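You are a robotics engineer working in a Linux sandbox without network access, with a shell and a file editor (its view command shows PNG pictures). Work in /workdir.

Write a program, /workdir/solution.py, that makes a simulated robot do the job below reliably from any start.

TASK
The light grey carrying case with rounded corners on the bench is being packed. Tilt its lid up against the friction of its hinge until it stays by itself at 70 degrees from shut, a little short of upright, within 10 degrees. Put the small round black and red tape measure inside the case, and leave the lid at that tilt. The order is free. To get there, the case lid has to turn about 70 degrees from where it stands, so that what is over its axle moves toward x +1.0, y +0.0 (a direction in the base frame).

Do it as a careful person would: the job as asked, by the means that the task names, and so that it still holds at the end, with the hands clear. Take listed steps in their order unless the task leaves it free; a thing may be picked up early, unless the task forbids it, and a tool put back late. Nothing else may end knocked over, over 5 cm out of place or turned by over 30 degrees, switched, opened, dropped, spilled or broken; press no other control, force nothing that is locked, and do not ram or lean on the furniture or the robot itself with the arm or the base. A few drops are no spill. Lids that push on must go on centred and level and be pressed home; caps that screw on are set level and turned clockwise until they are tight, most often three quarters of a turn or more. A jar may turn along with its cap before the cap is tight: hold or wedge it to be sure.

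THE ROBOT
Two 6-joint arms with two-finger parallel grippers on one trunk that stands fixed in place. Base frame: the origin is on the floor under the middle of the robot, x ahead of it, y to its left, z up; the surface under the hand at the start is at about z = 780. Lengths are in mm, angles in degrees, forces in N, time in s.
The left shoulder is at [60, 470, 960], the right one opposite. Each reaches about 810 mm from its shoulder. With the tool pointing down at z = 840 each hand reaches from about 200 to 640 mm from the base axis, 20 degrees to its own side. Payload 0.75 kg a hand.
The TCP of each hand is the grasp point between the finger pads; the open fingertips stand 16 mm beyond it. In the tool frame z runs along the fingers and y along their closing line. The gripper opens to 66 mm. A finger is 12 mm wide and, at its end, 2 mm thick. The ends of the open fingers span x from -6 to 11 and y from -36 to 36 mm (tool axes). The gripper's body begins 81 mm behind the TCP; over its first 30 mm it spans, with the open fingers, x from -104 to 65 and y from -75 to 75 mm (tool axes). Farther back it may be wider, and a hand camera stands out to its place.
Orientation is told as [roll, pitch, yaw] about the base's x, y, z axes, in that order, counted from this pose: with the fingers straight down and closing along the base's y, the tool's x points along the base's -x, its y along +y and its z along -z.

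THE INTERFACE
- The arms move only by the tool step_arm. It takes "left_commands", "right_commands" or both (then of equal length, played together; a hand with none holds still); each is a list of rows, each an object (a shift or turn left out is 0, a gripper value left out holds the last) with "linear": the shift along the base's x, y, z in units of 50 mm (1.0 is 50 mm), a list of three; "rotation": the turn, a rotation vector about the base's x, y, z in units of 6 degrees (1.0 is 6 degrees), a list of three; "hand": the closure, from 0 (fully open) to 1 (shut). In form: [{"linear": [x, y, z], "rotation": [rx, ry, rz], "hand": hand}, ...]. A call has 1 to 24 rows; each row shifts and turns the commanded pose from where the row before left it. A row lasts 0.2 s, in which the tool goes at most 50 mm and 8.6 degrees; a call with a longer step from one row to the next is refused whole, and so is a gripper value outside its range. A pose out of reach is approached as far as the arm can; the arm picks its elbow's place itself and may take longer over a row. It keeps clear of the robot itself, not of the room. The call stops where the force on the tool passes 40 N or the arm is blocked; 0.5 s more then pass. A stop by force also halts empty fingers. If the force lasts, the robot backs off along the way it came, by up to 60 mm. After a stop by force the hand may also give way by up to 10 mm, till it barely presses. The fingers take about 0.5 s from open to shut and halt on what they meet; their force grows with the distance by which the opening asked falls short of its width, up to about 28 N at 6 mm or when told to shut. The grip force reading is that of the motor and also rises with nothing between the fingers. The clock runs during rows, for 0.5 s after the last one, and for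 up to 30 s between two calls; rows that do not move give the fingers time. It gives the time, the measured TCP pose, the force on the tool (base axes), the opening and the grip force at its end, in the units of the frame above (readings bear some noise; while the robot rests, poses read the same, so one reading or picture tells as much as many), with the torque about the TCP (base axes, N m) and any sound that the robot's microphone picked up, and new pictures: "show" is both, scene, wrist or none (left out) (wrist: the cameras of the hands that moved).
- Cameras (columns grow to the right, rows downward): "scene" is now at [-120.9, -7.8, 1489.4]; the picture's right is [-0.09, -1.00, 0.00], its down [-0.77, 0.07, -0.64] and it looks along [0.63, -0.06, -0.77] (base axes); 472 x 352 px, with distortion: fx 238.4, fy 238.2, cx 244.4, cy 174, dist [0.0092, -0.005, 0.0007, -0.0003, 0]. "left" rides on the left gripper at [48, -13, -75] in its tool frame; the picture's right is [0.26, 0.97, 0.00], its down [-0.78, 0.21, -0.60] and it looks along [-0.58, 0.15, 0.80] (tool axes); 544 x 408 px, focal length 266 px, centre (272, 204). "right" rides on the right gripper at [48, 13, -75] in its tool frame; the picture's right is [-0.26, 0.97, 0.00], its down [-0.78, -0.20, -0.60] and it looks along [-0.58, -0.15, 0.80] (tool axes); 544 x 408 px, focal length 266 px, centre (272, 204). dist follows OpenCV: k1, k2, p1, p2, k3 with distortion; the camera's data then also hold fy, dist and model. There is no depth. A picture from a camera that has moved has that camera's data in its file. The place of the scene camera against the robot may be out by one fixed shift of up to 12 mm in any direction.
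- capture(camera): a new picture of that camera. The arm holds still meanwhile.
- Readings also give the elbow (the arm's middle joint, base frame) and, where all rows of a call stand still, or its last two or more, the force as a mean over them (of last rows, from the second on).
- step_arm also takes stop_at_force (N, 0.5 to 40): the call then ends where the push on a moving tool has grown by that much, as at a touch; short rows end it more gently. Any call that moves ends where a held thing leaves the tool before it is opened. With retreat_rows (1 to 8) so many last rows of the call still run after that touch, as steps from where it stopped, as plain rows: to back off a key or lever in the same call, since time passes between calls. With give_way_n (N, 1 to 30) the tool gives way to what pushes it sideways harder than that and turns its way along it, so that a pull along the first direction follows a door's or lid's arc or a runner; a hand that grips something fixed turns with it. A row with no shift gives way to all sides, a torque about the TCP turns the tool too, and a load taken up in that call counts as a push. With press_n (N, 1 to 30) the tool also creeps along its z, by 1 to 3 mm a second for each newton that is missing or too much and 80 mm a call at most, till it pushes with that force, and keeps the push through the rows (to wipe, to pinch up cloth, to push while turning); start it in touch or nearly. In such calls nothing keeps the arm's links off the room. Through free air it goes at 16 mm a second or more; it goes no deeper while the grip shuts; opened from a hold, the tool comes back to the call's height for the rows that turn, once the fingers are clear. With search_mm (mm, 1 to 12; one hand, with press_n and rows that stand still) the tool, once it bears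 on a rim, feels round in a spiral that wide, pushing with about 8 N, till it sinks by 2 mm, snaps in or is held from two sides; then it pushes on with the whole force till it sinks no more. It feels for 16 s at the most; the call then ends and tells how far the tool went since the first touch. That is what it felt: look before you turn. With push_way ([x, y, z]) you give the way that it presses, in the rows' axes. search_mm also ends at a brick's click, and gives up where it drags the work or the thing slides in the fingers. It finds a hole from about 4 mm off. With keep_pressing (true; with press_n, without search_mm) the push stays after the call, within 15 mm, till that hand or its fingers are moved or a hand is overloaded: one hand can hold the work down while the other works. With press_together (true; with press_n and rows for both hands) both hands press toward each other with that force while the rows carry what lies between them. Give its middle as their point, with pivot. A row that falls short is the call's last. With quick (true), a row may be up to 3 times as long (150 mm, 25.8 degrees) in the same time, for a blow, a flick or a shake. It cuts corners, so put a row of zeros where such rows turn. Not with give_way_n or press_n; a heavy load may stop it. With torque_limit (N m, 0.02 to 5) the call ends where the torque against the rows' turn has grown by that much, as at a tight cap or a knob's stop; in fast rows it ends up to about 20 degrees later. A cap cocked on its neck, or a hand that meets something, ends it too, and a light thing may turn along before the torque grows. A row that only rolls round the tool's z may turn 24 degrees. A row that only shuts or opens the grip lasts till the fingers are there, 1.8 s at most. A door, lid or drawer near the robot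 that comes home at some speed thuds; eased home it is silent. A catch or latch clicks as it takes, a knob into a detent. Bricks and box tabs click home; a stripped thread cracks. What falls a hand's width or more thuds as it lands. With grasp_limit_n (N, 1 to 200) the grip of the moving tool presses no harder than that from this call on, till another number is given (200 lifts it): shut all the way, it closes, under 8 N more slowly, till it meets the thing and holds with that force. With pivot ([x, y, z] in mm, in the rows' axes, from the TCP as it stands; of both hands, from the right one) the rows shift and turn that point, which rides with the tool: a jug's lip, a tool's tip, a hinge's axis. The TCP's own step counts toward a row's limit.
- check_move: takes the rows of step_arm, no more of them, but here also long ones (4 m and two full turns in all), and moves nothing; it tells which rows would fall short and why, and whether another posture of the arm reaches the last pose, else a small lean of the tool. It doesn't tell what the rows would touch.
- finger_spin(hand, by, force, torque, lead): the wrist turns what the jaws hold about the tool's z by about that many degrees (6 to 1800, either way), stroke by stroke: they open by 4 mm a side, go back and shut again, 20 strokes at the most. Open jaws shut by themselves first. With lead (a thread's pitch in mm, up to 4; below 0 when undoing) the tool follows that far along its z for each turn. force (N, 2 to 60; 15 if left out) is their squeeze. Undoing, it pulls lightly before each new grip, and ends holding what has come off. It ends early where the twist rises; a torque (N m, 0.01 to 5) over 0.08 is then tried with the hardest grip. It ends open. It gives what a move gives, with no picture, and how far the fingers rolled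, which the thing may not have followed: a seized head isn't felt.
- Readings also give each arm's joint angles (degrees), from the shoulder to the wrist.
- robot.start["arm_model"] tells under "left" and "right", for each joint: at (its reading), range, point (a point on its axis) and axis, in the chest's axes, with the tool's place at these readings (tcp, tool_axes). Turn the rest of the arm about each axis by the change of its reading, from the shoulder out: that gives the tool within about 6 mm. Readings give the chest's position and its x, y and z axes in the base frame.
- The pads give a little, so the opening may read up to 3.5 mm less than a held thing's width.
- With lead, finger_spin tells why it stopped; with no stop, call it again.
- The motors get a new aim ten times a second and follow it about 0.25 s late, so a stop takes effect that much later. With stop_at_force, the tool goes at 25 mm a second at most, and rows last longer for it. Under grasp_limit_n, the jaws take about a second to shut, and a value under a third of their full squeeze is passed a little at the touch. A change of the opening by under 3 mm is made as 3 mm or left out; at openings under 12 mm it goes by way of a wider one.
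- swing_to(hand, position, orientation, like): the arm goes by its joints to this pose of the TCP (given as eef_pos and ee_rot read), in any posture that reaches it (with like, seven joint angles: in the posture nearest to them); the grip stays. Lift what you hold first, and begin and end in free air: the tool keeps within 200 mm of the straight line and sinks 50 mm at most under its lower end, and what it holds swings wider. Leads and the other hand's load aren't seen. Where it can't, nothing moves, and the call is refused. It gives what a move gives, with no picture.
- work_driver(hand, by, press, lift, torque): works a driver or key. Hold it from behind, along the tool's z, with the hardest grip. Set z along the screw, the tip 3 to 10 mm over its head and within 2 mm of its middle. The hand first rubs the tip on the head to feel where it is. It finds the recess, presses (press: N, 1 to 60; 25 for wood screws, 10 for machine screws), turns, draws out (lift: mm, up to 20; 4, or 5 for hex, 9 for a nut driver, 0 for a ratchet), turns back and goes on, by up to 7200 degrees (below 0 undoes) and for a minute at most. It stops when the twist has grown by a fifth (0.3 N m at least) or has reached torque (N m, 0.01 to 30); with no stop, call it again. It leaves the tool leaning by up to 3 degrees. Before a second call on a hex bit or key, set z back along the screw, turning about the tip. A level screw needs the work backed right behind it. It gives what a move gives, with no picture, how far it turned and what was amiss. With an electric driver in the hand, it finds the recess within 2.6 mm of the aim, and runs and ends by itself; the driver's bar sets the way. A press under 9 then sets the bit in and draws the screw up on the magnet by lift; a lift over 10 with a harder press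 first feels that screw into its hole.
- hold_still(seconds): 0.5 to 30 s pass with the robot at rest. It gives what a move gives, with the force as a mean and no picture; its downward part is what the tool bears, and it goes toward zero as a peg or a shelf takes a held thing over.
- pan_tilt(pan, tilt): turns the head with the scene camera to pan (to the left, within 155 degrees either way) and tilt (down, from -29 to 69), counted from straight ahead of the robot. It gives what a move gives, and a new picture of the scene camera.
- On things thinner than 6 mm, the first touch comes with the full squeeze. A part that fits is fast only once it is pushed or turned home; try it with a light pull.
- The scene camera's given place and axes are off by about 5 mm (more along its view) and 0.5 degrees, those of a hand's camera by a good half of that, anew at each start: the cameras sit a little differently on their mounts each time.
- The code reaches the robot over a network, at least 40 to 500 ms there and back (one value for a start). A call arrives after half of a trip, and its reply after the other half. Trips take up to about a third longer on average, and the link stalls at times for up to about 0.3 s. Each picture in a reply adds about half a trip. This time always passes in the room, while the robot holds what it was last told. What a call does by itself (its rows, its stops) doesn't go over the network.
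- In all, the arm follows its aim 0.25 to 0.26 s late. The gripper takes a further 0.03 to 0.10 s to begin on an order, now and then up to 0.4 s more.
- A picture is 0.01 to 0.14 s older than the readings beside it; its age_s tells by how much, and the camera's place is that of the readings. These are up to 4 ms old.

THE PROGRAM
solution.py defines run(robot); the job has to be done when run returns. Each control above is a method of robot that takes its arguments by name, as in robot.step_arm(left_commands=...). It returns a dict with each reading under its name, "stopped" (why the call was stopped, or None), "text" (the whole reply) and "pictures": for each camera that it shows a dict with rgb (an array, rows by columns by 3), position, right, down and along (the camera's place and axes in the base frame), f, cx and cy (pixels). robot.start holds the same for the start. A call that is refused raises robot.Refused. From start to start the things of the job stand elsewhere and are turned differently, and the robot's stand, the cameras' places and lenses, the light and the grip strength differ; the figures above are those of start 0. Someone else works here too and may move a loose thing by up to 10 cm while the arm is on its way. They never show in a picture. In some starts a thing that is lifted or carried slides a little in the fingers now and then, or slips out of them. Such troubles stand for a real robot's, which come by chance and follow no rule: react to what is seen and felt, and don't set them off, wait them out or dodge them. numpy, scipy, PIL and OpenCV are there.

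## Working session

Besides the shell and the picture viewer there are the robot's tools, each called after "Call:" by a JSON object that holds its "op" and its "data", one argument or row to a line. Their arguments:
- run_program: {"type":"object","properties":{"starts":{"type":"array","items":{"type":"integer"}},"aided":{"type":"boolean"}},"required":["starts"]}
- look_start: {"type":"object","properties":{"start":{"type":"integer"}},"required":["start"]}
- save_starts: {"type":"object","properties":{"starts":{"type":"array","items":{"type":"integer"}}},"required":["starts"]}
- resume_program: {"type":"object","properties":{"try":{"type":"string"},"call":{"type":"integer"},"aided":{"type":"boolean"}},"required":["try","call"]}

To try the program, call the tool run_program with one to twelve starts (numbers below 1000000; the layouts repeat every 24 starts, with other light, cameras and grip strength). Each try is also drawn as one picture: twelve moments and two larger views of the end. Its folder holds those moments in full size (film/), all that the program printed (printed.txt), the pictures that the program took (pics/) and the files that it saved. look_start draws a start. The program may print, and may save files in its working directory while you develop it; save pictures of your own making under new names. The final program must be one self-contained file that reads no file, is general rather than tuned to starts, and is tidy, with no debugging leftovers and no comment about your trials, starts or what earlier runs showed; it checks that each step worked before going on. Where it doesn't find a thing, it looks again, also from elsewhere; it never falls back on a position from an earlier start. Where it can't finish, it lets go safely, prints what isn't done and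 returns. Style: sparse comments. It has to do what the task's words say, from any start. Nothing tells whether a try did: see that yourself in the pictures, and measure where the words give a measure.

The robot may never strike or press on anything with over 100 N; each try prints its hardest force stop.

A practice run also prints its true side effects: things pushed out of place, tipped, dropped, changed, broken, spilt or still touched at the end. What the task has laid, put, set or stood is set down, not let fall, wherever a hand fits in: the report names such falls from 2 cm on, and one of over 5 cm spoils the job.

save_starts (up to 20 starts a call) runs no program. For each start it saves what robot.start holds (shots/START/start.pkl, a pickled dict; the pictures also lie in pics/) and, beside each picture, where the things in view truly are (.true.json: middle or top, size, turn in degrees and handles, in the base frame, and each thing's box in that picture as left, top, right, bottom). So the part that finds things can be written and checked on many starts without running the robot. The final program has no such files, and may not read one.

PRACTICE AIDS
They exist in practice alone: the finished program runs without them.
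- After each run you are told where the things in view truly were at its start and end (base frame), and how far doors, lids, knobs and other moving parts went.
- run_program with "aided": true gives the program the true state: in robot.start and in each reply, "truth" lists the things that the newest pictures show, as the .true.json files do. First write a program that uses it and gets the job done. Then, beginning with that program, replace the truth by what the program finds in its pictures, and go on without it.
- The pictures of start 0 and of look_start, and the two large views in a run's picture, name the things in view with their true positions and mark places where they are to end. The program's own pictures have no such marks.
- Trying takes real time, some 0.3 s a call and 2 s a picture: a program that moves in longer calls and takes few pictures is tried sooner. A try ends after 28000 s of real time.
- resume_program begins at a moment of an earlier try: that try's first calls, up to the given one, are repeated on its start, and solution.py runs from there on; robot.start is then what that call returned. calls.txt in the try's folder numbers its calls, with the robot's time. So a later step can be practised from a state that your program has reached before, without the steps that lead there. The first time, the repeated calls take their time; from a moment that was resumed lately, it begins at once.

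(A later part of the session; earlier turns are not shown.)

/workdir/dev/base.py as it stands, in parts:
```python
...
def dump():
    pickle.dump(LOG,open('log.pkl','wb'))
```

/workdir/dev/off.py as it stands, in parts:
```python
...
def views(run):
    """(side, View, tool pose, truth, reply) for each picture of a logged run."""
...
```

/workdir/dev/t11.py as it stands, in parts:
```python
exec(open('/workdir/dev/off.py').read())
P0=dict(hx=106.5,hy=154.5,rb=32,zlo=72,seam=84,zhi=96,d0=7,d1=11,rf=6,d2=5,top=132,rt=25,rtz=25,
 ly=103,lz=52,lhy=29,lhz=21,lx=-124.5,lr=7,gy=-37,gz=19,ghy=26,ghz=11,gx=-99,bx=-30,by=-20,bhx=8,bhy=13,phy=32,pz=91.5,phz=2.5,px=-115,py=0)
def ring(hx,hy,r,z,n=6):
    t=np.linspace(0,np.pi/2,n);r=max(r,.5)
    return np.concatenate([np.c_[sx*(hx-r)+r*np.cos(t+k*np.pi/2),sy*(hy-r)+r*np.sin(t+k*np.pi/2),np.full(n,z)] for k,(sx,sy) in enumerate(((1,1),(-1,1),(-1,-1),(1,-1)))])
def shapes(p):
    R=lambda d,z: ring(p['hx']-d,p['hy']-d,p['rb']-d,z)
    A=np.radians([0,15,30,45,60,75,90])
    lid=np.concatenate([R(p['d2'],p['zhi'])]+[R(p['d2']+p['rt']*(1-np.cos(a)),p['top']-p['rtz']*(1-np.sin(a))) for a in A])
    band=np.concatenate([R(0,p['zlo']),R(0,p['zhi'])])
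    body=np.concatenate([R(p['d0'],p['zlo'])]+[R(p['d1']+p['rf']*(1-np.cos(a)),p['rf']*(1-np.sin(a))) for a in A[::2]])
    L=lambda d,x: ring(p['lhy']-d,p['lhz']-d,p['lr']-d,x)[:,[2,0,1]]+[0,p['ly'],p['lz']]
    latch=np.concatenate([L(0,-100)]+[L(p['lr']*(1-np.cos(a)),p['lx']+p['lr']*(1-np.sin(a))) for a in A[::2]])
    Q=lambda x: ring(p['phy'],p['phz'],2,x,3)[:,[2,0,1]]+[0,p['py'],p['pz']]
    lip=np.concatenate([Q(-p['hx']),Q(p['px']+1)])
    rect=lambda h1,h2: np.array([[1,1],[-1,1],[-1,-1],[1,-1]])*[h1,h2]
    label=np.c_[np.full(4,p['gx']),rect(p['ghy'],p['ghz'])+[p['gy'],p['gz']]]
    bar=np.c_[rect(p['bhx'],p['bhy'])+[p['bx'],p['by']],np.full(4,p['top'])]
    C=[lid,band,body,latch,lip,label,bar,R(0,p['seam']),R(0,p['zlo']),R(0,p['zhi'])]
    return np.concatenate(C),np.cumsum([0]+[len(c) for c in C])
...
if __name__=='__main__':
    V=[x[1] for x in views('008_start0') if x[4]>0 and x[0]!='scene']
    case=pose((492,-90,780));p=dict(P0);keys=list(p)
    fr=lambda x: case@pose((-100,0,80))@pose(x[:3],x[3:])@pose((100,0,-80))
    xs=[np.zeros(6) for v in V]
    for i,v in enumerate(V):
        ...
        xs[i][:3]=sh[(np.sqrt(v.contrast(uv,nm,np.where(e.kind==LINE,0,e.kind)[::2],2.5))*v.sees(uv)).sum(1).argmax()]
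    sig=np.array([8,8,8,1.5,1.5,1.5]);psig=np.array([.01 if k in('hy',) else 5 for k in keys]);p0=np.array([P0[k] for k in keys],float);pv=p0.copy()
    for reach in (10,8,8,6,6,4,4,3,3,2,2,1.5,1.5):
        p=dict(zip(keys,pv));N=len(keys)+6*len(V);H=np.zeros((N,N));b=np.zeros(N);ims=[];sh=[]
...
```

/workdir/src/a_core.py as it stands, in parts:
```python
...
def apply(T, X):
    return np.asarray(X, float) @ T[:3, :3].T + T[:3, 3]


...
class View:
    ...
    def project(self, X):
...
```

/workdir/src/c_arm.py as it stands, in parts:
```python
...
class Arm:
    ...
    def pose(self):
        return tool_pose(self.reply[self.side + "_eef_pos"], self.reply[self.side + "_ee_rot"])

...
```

View /workdir/dev/m0.png

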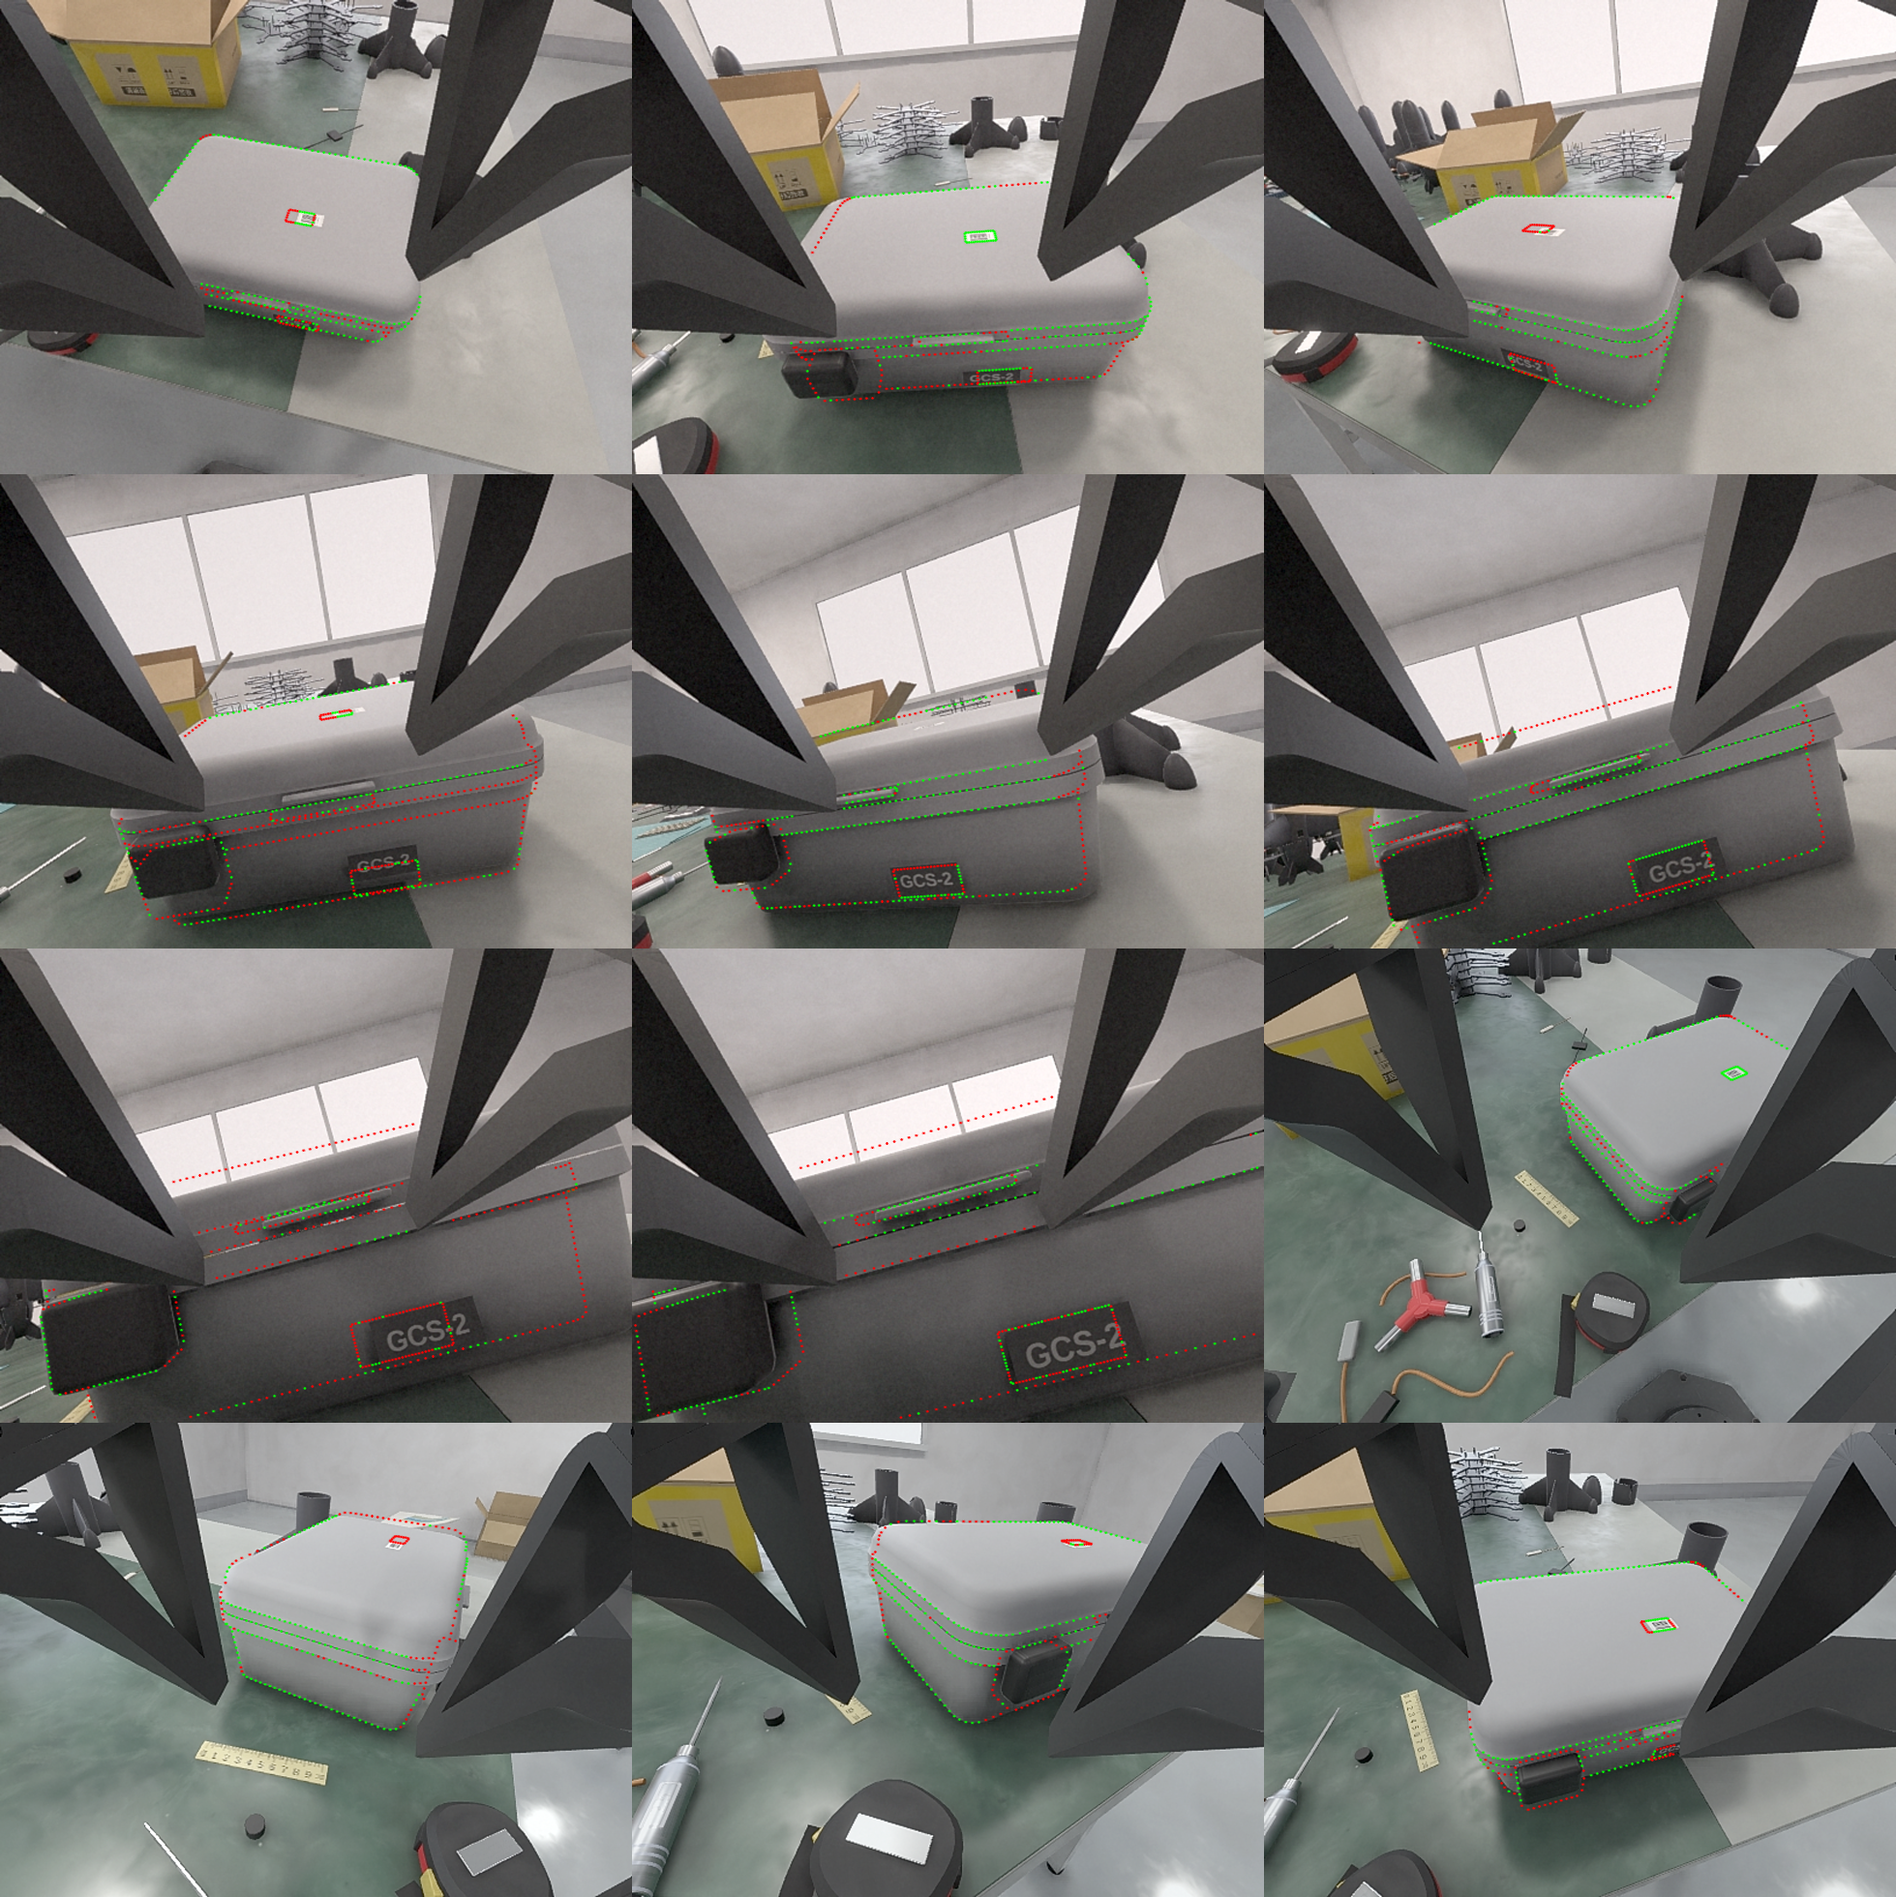

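```bash
cd /workdir; cat > dev/t12.py <<'EOF'
exec(open('/workdir/dev/off.py').read())
from scipy.optimize import least_squares
V=[x[1] for x in views('008_start0') if x[4]>0 and x[0]!='scene']
# picks in the overlay sheet (tile 643.7 x 483, upright)
order=(0,1,2,3,4,6,7,8,12,13,14,15)
K={0:dict(bar=(314,223),lipL=(238,297),lipR=(286,309)),
1:dict(bar=(998,240),lipL=(929,349),lipR=(1012,346),gTR=(1039,376),gBR=(1037,391),gBL=(980,391),laBL=(801,403),laBR=(870,400)),
2:dict(bar=(1578,236),lipR=(1528,318),gTR=(1577,368),gBR=(1577,386),gTL=(1529,353),gBL=(1532,371)),
3:dict(bar=(355,724),lipL=(288,814),lipR=(382,799),gTR=(425,861),gBR=(425,887),gTL=(363,870),gBL=(365,896),laBL=(141,916),laBR=(213,904)),
4:dict(bar=(944,739),lipR=(912,807),gTR=(978,880),gBR=(980,910),gTL=(911,883),gBL=(913,914),laBL=(723,900),laBR=(777,900)),
6:dict(lipL=(1579,797),lipR=(1680,770),gTR=(1748,852),gBR=(1757,886),gTL=(1670,873),gBL=(1679,909),laBL=(1416,939),laBR=(1503,914)),
7:dict(lipL=(270,1247),lipR=(398,1213),gTR=(483,1319),gBR=(495,1364),gTL=(379,1346),gBL=(390,1393),laBL=(53,1422),laBR=(169,1391)),
8:dict(lipL=(891,1240),lipR=(1050,1196),gTR=(1155,1325),gBR=(1169,1380),gTL=(1030,1358),gBL=(1043,1415)),
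12:dict(bar=(1766,1093)),13:dict(bar=(402,1575)),14:dict(bar=(1097,1572)),15:dict(bar=(1693,1654))}
obs=[]
for i,d in K.items():
    k=order.index(i)
    for n,(u,v) in d.items(): obs.append((i,n,np.array([544-(u-643.7*(k%3))/1.183-.5,408-(v-483*(k//3))/1.183-.5])))
N=dict(bar=(-27,-20,135),lipL=(-113,32,95),lipR=(-113,-32,95),gTR=(-98,-58,37),gBR=(-98,-58,15),gTL=(-98,-8,37),gBL=(-98,-8,15),laBL=(-123,127,43),laBR=(-123,77,43))
names=list(N);case=pose((492,-90,780));fr=lambda x: case@pose((-100,0,80))@pose(x[:3],x[3:])@pose((100,0,-80))
def f(z):
    P=z[:27].reshape(9,3);xs=z[27:].reshape(-1,6)
    r=[V[i].project(apply(fr(xs[i]),P[names.index(n)]))-uv for i,n,uv in obs]
    return np.r_[np.ravel(r),(xs/[8,8,8,1.5,1.5,1.5]).ravel(),(P[1]+P[2])/2-[-113,0,95],(P-np.array(list(N.values()))).ravel()/10,P[1,[0,2]]-P[2,[0,2]],P[3,2]-P[5,2],P[4,2]-P[6,2],P[3,0]-P[5,0],P[7,[0,2]]-P[8,[0,2]],P[3,1]-P[4,1]]
s=least_squares(f,np.r_[np.ravel(list(N.values())),np.zeros(96)])
print(dict(zip(names,s.x[:27].reshape(9,3))));print(s.x[27:].reshape(-1,6));print(np.abs(s.fun[:2*len(obs)]).max())
pickle.dump(s.x[27:].reshape(-1,6),open('/workdir/dev/xs.pkl','wb'))
EOF
python3 dev/t12.py
```

```text
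{'bar': array([-18.9, -26.4, 121.9]), 'lipL': array([-113.1,   30.1,   94.3]), 'lipR': array([-112.9,  -29.5,   94.5]), 'gTR': array([-100.5,  -56.2,   37. ]), 'gBR': array([-102.6,  -54.6,   17.7]), 'gTL': array([-100.5,   -7.8,   36.9]), 'gBL': array([-102.9,   -6.6,   17. ]), 'laBL': array([-123.3,  134.3,   46. ]), 'laBR': array([-123.1,   83.6,   46.4])}
[[-0.1 20.2 -8.9 -1.2 -0.  -1.8]
 [-6.4  6.6  0.5  2.5 -0.8  1.3]
 [-4.8  3.3  8.6  2.7 -0.4  1.8]
 [-5.9 -0.9 -3.  -0.3  0.6  0.1]
 [-6.2 -5.2 -5.4  0.1 -0.2  0.6]
 [ 0.  -0.  -0.   0.  -0.  -0. ]
 [ 0.7 -7.4 -6.4 -1.4 -0.  -1.4]
 [ 0.9 -7.  -4.8 -1.3  0.8 -1.5]
 [-4.1 -6.6 -3.7 -1.9 -0.9 -0.5]
 [ 0.  -0.  -0.   0.  -0.   0. ]
 [ 0.   0.  -0.  -0.  -0.   0. ]
 [-0.  -0.  -0.  -0.   0.   0. ]
 [ 9.6 11.1 -7.7 -0.2  0.6  0.7]
 [ 2.2  3.3 -9.6  0.1  0.5  0.2]
 [ 3.5  3.1 -2.3 -0.   0.2  0.2]
 [ 6.6  6.9  1.9 -0.2  0.1  0.4]]
4.011448033687799
```

```bash
cd /workdir; python3 - <<'EOF'
s=open('dev/t11.py').read()
s=s.replace("P0=dict(hx=106.5,hy=154.5,rb=32,zlo=72,seam=84,zhi=96,d0=7,d1=11,rf=6,d2=5,top=132,rt=25,rtz=25,","P0=dict(hx=106.5,hy=154.5,rb=32,zlo=74.5,seam=87.5,zhi=99,d0=5,d1=7,rf=4,d2=5,top=124,rt=22,rtz=22,")
s=s.replace("ly=103,lz=52,lhy=29,lhz=21,lx=-124.5,lr=7,gy=-37,gz=19,ghy=26,ghz=11,gx=-99,bx=-30,by=-20,bhx=8,bhy=13,phy=32,pz=91.5,phz=2.5,px=-115,py=0)","ly=109,lz=64,lhy=26,lhz=19,lx=-124.5,lr=4,gy=-31.5,gz=27,ghy=24,ghz=10,gx=-101.5,bx=-19,by=-26,bhx=8,bhy=13,phy=30.5,pz=94.5,phz=2.5,px=-115,py=0)")
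a=s.index("    xs=[np.zeros(6)");b=s.index("    sig=")
s=s[:a]+"    xs=pickle.load(open('/workdir/dev/xs.pkl','rb'));xs[5]=xs[6];xs[9:12]=xs[7];xs=list(xs)\n"+s[b:]
s=s.replace("(10,8,8,6,6,4,4,3,3,2,2,1.5,1.5)","(8,8,8,8,6,6,6,6,4,4,4,3,3,2,2,1.5,1.5)").replace("[8,8,8,1.5,1.5,1.5]","[10,10,10,2,2,2]")
open('dev/t11.py','w').write(s)
EOF
time python3 dev/t11.py | tail -19
```

```text
1.5 [0.79, 0.82, 0.89, 0.85, 0.87, 0.79, 0.77, 0.77, 0.75, 0.83, 0.65, 0.82, 0.84, 0.89, 0.85, 0.86]
1.5 [0.8, 0.82, 0.88, 0.85, 0.86, 0.79, 0.78, 0.78, 0.75, 0.81, 0.65, 0.83, 0.84, 0.88, 0.86, 0.87]
{'hx': 106.9, 'hy': 154.5, 'rb': 32.1, 'zlo': 71.9, 'seam': 84.3, 'zhi': 94.4, 'd0': 5.4, 'd1': 17.8, 'rf': -1.7, 'd2': 8.1, 'top': 119.1, 'rt': 20.1, 'rtz': 4.9, 'ly': 103.2, 'lz': 63.6, 'lhy': 23.2, 'lhz': 18.4, 'lx': -121.8, 'lr': 4.5, 'gy': -29.7, 'gz': 24.6, 'ghy': 24.4, 'ghz': 11.2, 'gx': -98.6, 'bx': -19.5, 'by': -29.7, 'bhx': 8.5, 'bhy': 13.9, 'phy': 29.6, 'pz': 90.8, 'phz': 1.9, 'px': -113.3, 'py': -0.4}
[[-13.7  12.7  12.9   1.9   1.1   2.6]
 [-11.4   6.7   7.    0.8   1.3   2.1]
 [-10.3   1.   13.5   0.9  -0.5   1.4]
 [-11.3   0.4   1.4  -0.7   1.3   1.3]
 [-11.4  -6.3  -1.2  -1.1   0.9   0.6]
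 [ -8.6  -1.3  -0.2  -1.4   1.7   0.7]
 [ -8.9  -6.3  -2.8  -2.    1.8  -0.1]
 [ -7.4  -5.8  -1.5  -1.9   1.7  -0.1]
 [ -7.   -5.9  -0.7  -1.8   2.1   0.3]
 [ -8.9  -8.2  -3.1  -1.6   1.7  -0.1]
 [ -7.2  -2.    1.6  -1.8   3.2   0.2]
 [ -7.7  -5.6  -2.1  -2.    1.8  -0.2]
 [  7.4  19.3  -1.1   2.3  -0.2   2. ]
 [  2.6   9.9  -3.5   1.7   0.8   0.9]
 [  0.8  10.    1.    1.2   0.    1. ]
 [  4.1  11.1   7.2   1.4  -0.3   2. ]]
real	0m37.798s
user	1m5.524s
sys	0m0.228s
```

View /workdir/dev/m0.png

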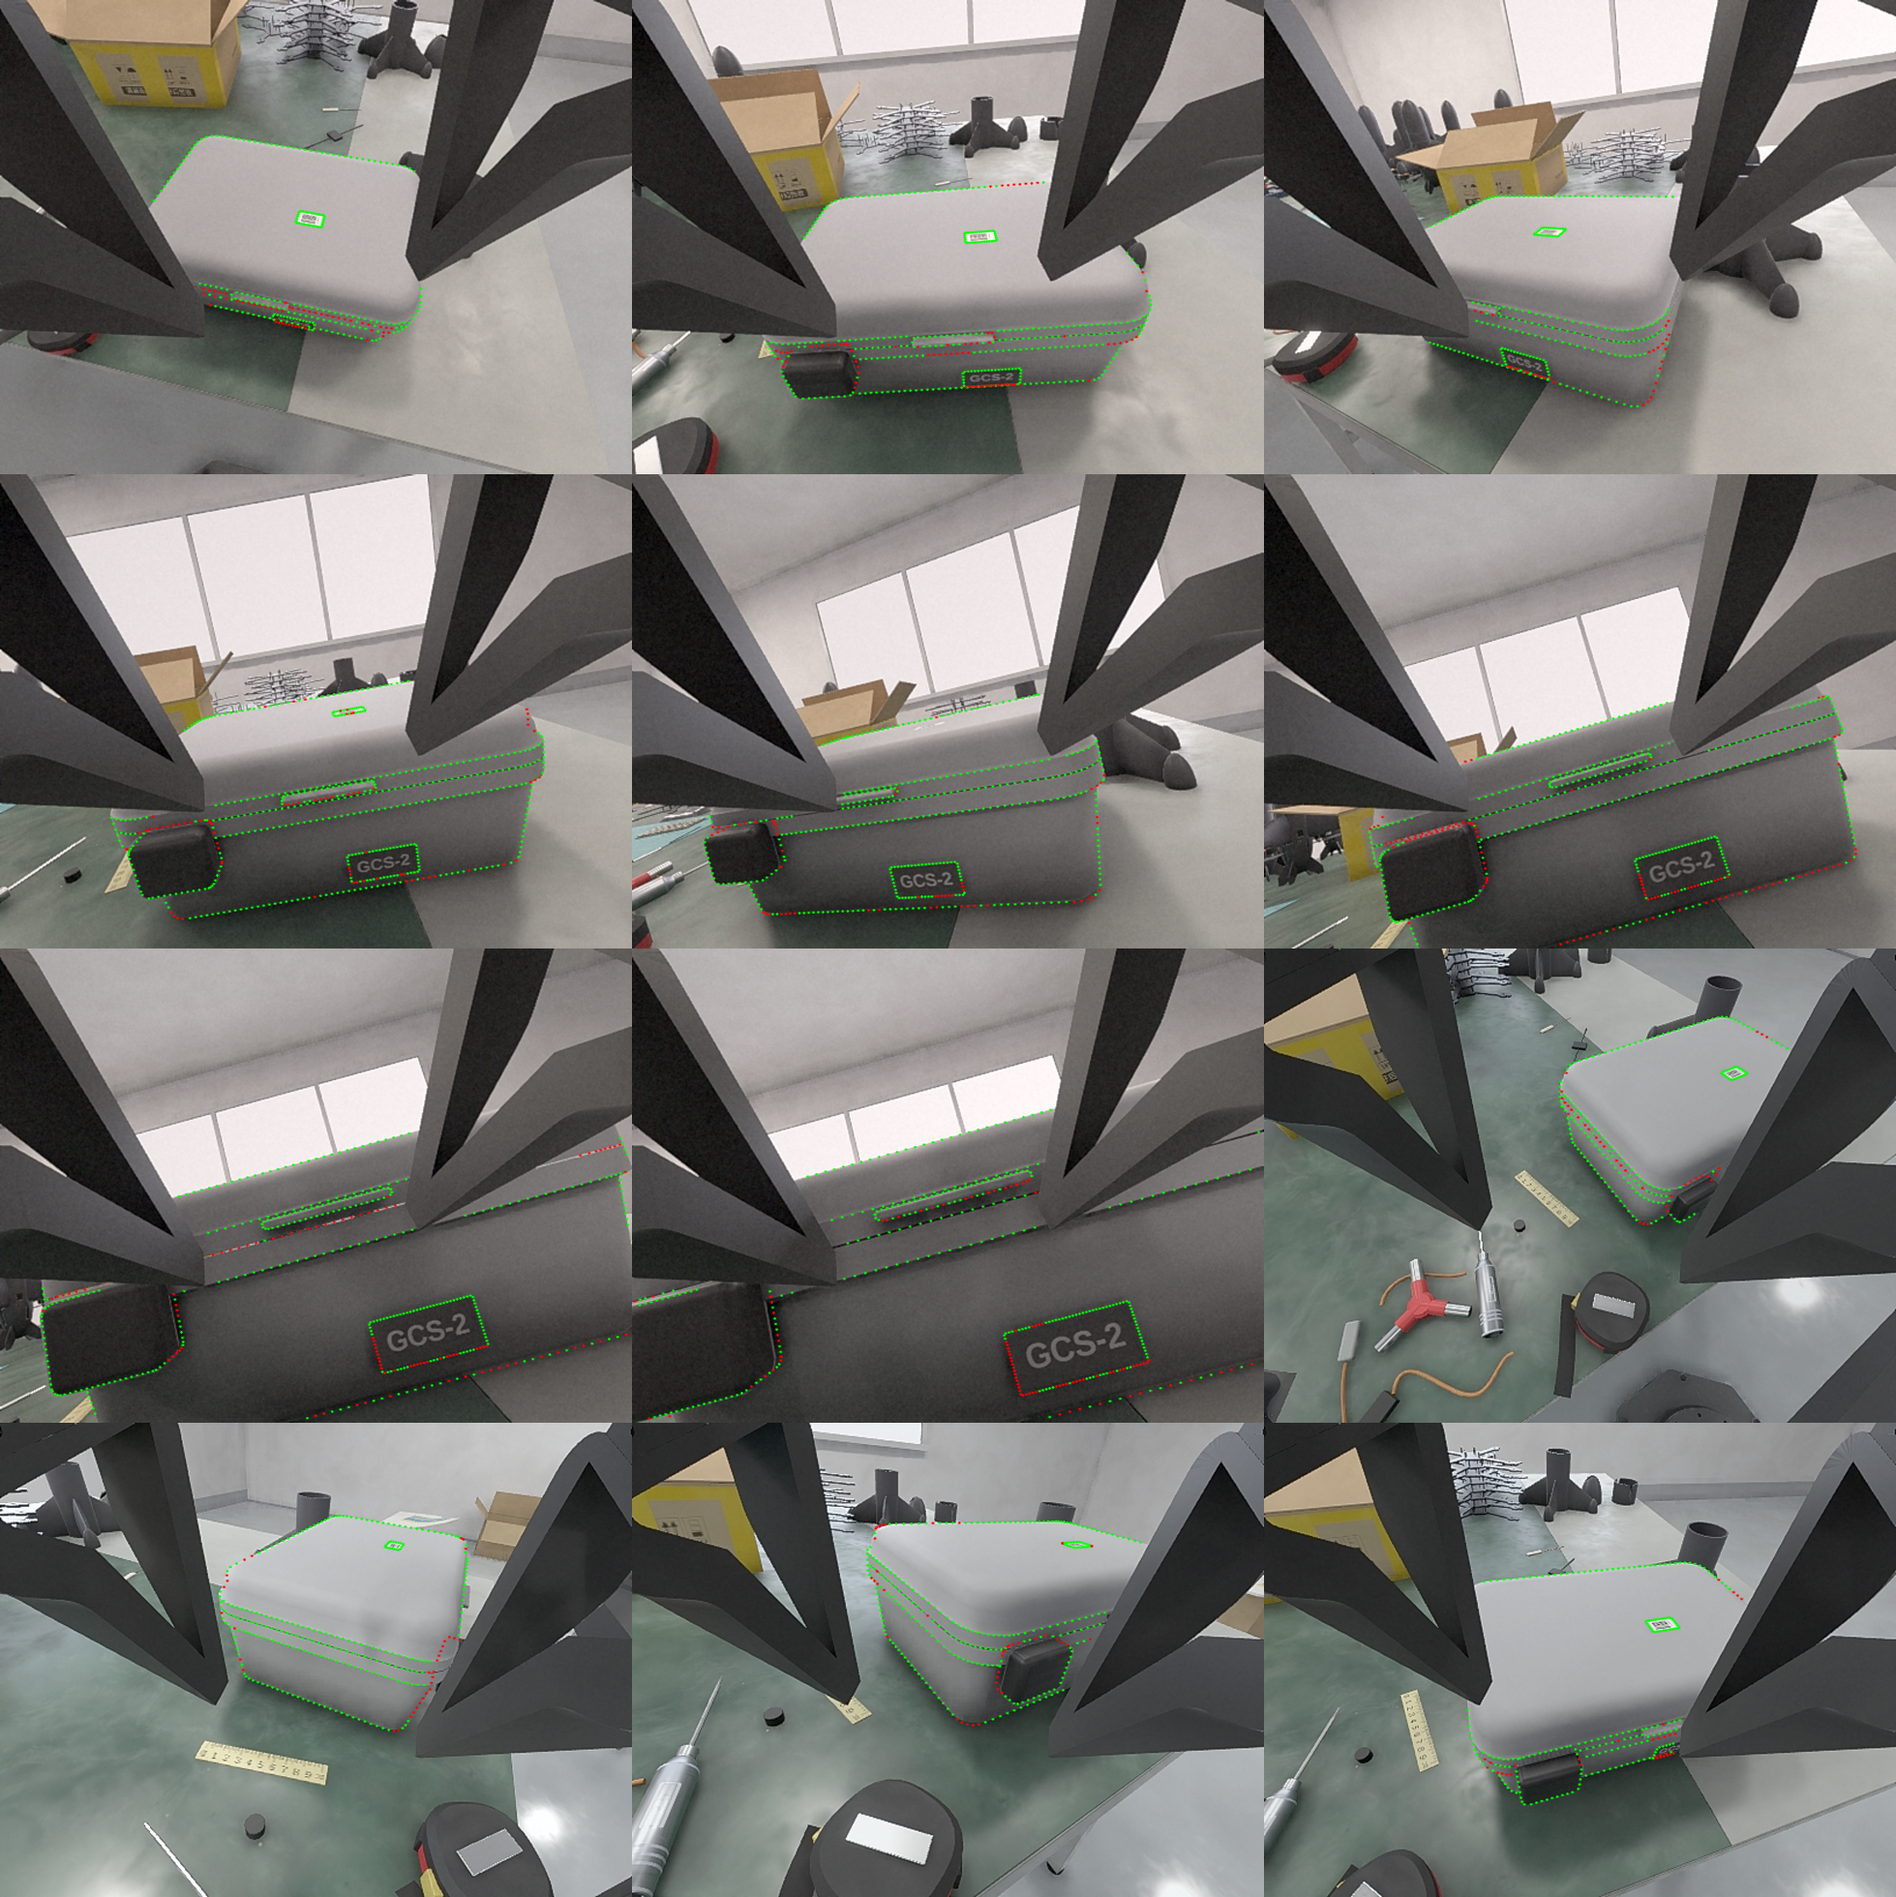

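```bash
cd /workdir; python3 - <<'EOF'
s=open('dev/t11.py').read()
a=s.index("P0=dict");b=s.index("def ring")
s=s[:a]+"""P0=dict(hx=112,hy=161,rb=33.5,zlo=75,seam=88,zhi=98.5,d0=5.6,d1=14,z1=6,d2=20,z2=0,e0=8,e1=12,y1=116,e2=19,y2=122,e3=30,top=124.2,
 ly=107.6,lz=66.3,lhy=24.2,lhz=19.2,lx=-127,lr=5,lf=4,lb=-104,gy=-31,gz=25.7,ghy=25.4,ghz=11.7,gx=-103,bx=-20.3,by=-31,bhx=8.9,bhy=14.5,phy=31,pz=94.7,phz=2,px=-118,py=0)
"""+s[b:]
a=s.index("    lid=np.conc");b=s.index("    Q=lambda")
s=s[:a]+"""    lid=np.concatenate([R(p['e0'],p['zhi']),R(p['e1'],p['y1']),R(p['e2'],p['y2']),R(p['e3'],p['top'])])
    band=np.concatenate([R(0,p['zlo']),R(0,p['zhi'])])
    body=np.concatenate([R(p['d0'],p['zlo']),R(p['d1'],p['z1']),R(p['d2'],p['z2'])])
    L=lambda d,x: ring(p['lhy']-d,p['lhz']-d,p['lr']-d,x)[:,[2,0,1]]+[0,p['ly'],p['lz']]
    latch=np.concatenate([L(0,p['lb']),L(0,p['lx']+p['lf']),L(p['lf'],p['lx'])])
"""+s[b:]
s=s.replace("R=lambda d,z: ring(p['hx']-d,p['hy']-d,p['rb']-d,z)","R=lambda d,z: ring(p['hx']-d,p['hy']-d,p['rb']-.6*d,z)")
s=s.replace("xs=pickle.load(open('/workdir/dev/xs.pkl','rb'));xs[5]=xs[6];xs[9:12]=xs[7];xs=list(xs)","""xs=np.array([[-13.7,12.7,12.9,1.9,1.1,2.6],[-11.4,6.7,7.,0.8,1.3,2.1],[-10.3,1.,13.5,0.9,-0.5,1.4],[-11.3,0.4,1.4,-0.7,1.3,1.3],[-11.4,-6.3,-1.2,-1.1,0.9,0.6],[-8.6,-1.3,-0.2,-1.4,1.7,0.7],[-8.9,-6.3,-2.8,-2.,1.8,-0.1],[-7.4,-5.8,-1.5,-1.9,1.7,-0.1],[-7.,-5.9,-0.7,-1.8,2.1,0.3],[-8.9,-8.2,-3.1,-1.6,1.7,-0.1],[-7.2,-2.,1.6,-1.8,3.2,0.2],[-7.7,-5.6,-2.1,-2.,1.8,-0.2],[7.4,19.3,-1.1,2.3,-0.2,2.],[2.6,9.9,-3.5,1.7,0.8,0.9],[0.8,10.,1.,1.2,0.,1.],[4.1,11.1,7.2,1.4,-0.3,2.]])
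    for i,v in enumerate(V): xs[i,:3]+=.043*(fr(xs[i])[:3,3]-v.eye)
    xs=list(xs)""").replace("k in('hy',)","k in('seam','hx','py','z2')").replace("(8,8,8,8,6,6,6,6,4,4,4,3,3,2,2,1.5,1.5)","(6,6,4,4,4,3,3,3,2,2,2,1.5,1.5)")
open('dev/t11.py','w').write(s)
EOF
time python3 dev/t11.py | tail -18
```

```text
1.5 [0.82, 0.82, 0.92, 0.87, 0.83, 0.79, 0.83, 0.8, 0.82, 0.9, 0.71, 0.78, 0.85, 0.92, 0.9, 0.85]
{'hx': 112.0, 'hy': 161.4, 'rb': 33.0, 'zlo': 75.1, 'seam': 88.0, 'zhi': 98.6, 'd0': 4.9, 'd1': 14.8, 'z1': 2.2, 'd2': 20.0, 'z2': 0.0, 'e0': 9.6, 'e1': 12.0, 'y1': 116.0, 'e2': 9.5, 'y2': 120.6, 'e3': 20.3, 'top': 124.4, 'ly': 107.5, 'lz': 66.7, 'lhy': 24.1, 'lhz': 18.9, 'lx': -127.4, 'lr': 4.4, 'lf': 2.5, 'lb': -105.3, 'gy': -30.7, 'gz': 25.9, 'ghy': 25.4, 'ghz': 11.7, 'gx': -103.7, 'bx': -20.5, 'by': -31.0, 'bhx': 8.8, 'bhy': 14.5, 'phy': 30.9, 'pz': 94.8, 'phz': 2.0, 'px': -118.8, 'py': -0.0}
[[ -3.2  17.   -4.6   2.1   0.8   2.7]
 [  0.2   7.5  -5.6   0.8   1.1   2.1]
 [  1.6  10.3   2.8   1.   -0.7   1.6]
 [  1.4   0.4  -6.9  -0.6   1.5   1.4]
 [  1.3  -1.1  -7.8  -1.1   1.1   0.7]
 [  4.2  -3.7  -5.9  -1.4   1.7   0.8]
 [  4.3  -6.7  -8.   -2.    2.8   0.1]
 [  3.9  -6.2  -5.7  -1.9   2.2  -0.1]
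 [  3.   -6.2  -4.6  -1.8   1.8   0.1]
 [  1.8  -4.6  -7.7  -1.6   1.8   0.5]
 [  4.7  -5.1  -3.   -1.5   2.2   0.6]
 [  4.   -5.9  -6.3  -2.    2.3  -0.1]
 [ 17.4   6.3 -16.5   2.2  -0.1   1.7]
 [  6.2  -5.1 -13.8   1.8   0.8   1. ]
 [ 11.7  -1.6  -7.9   1.1   0.    0.9]
 [ 14.4   6.3  -6.3   1.3  -0.4   1.8]]
real	0m27.113s
user	0m47.841s
sys	0m0.283s
```

```bash
cd /workdir; python3 -c "
import cv2
im=cv2.imread('dev/m0.png');h,w=490,653
import numpy as np
cv2.imwrite('dev/m1.png',np.vstack([np.hstack([im[h:2*h,0:w],im[h:2*h,2*w:]]),np.hstack([im[3*h:,0:w],im[3*h:,w:2*w]])]))"
```

```text
(no output)
```

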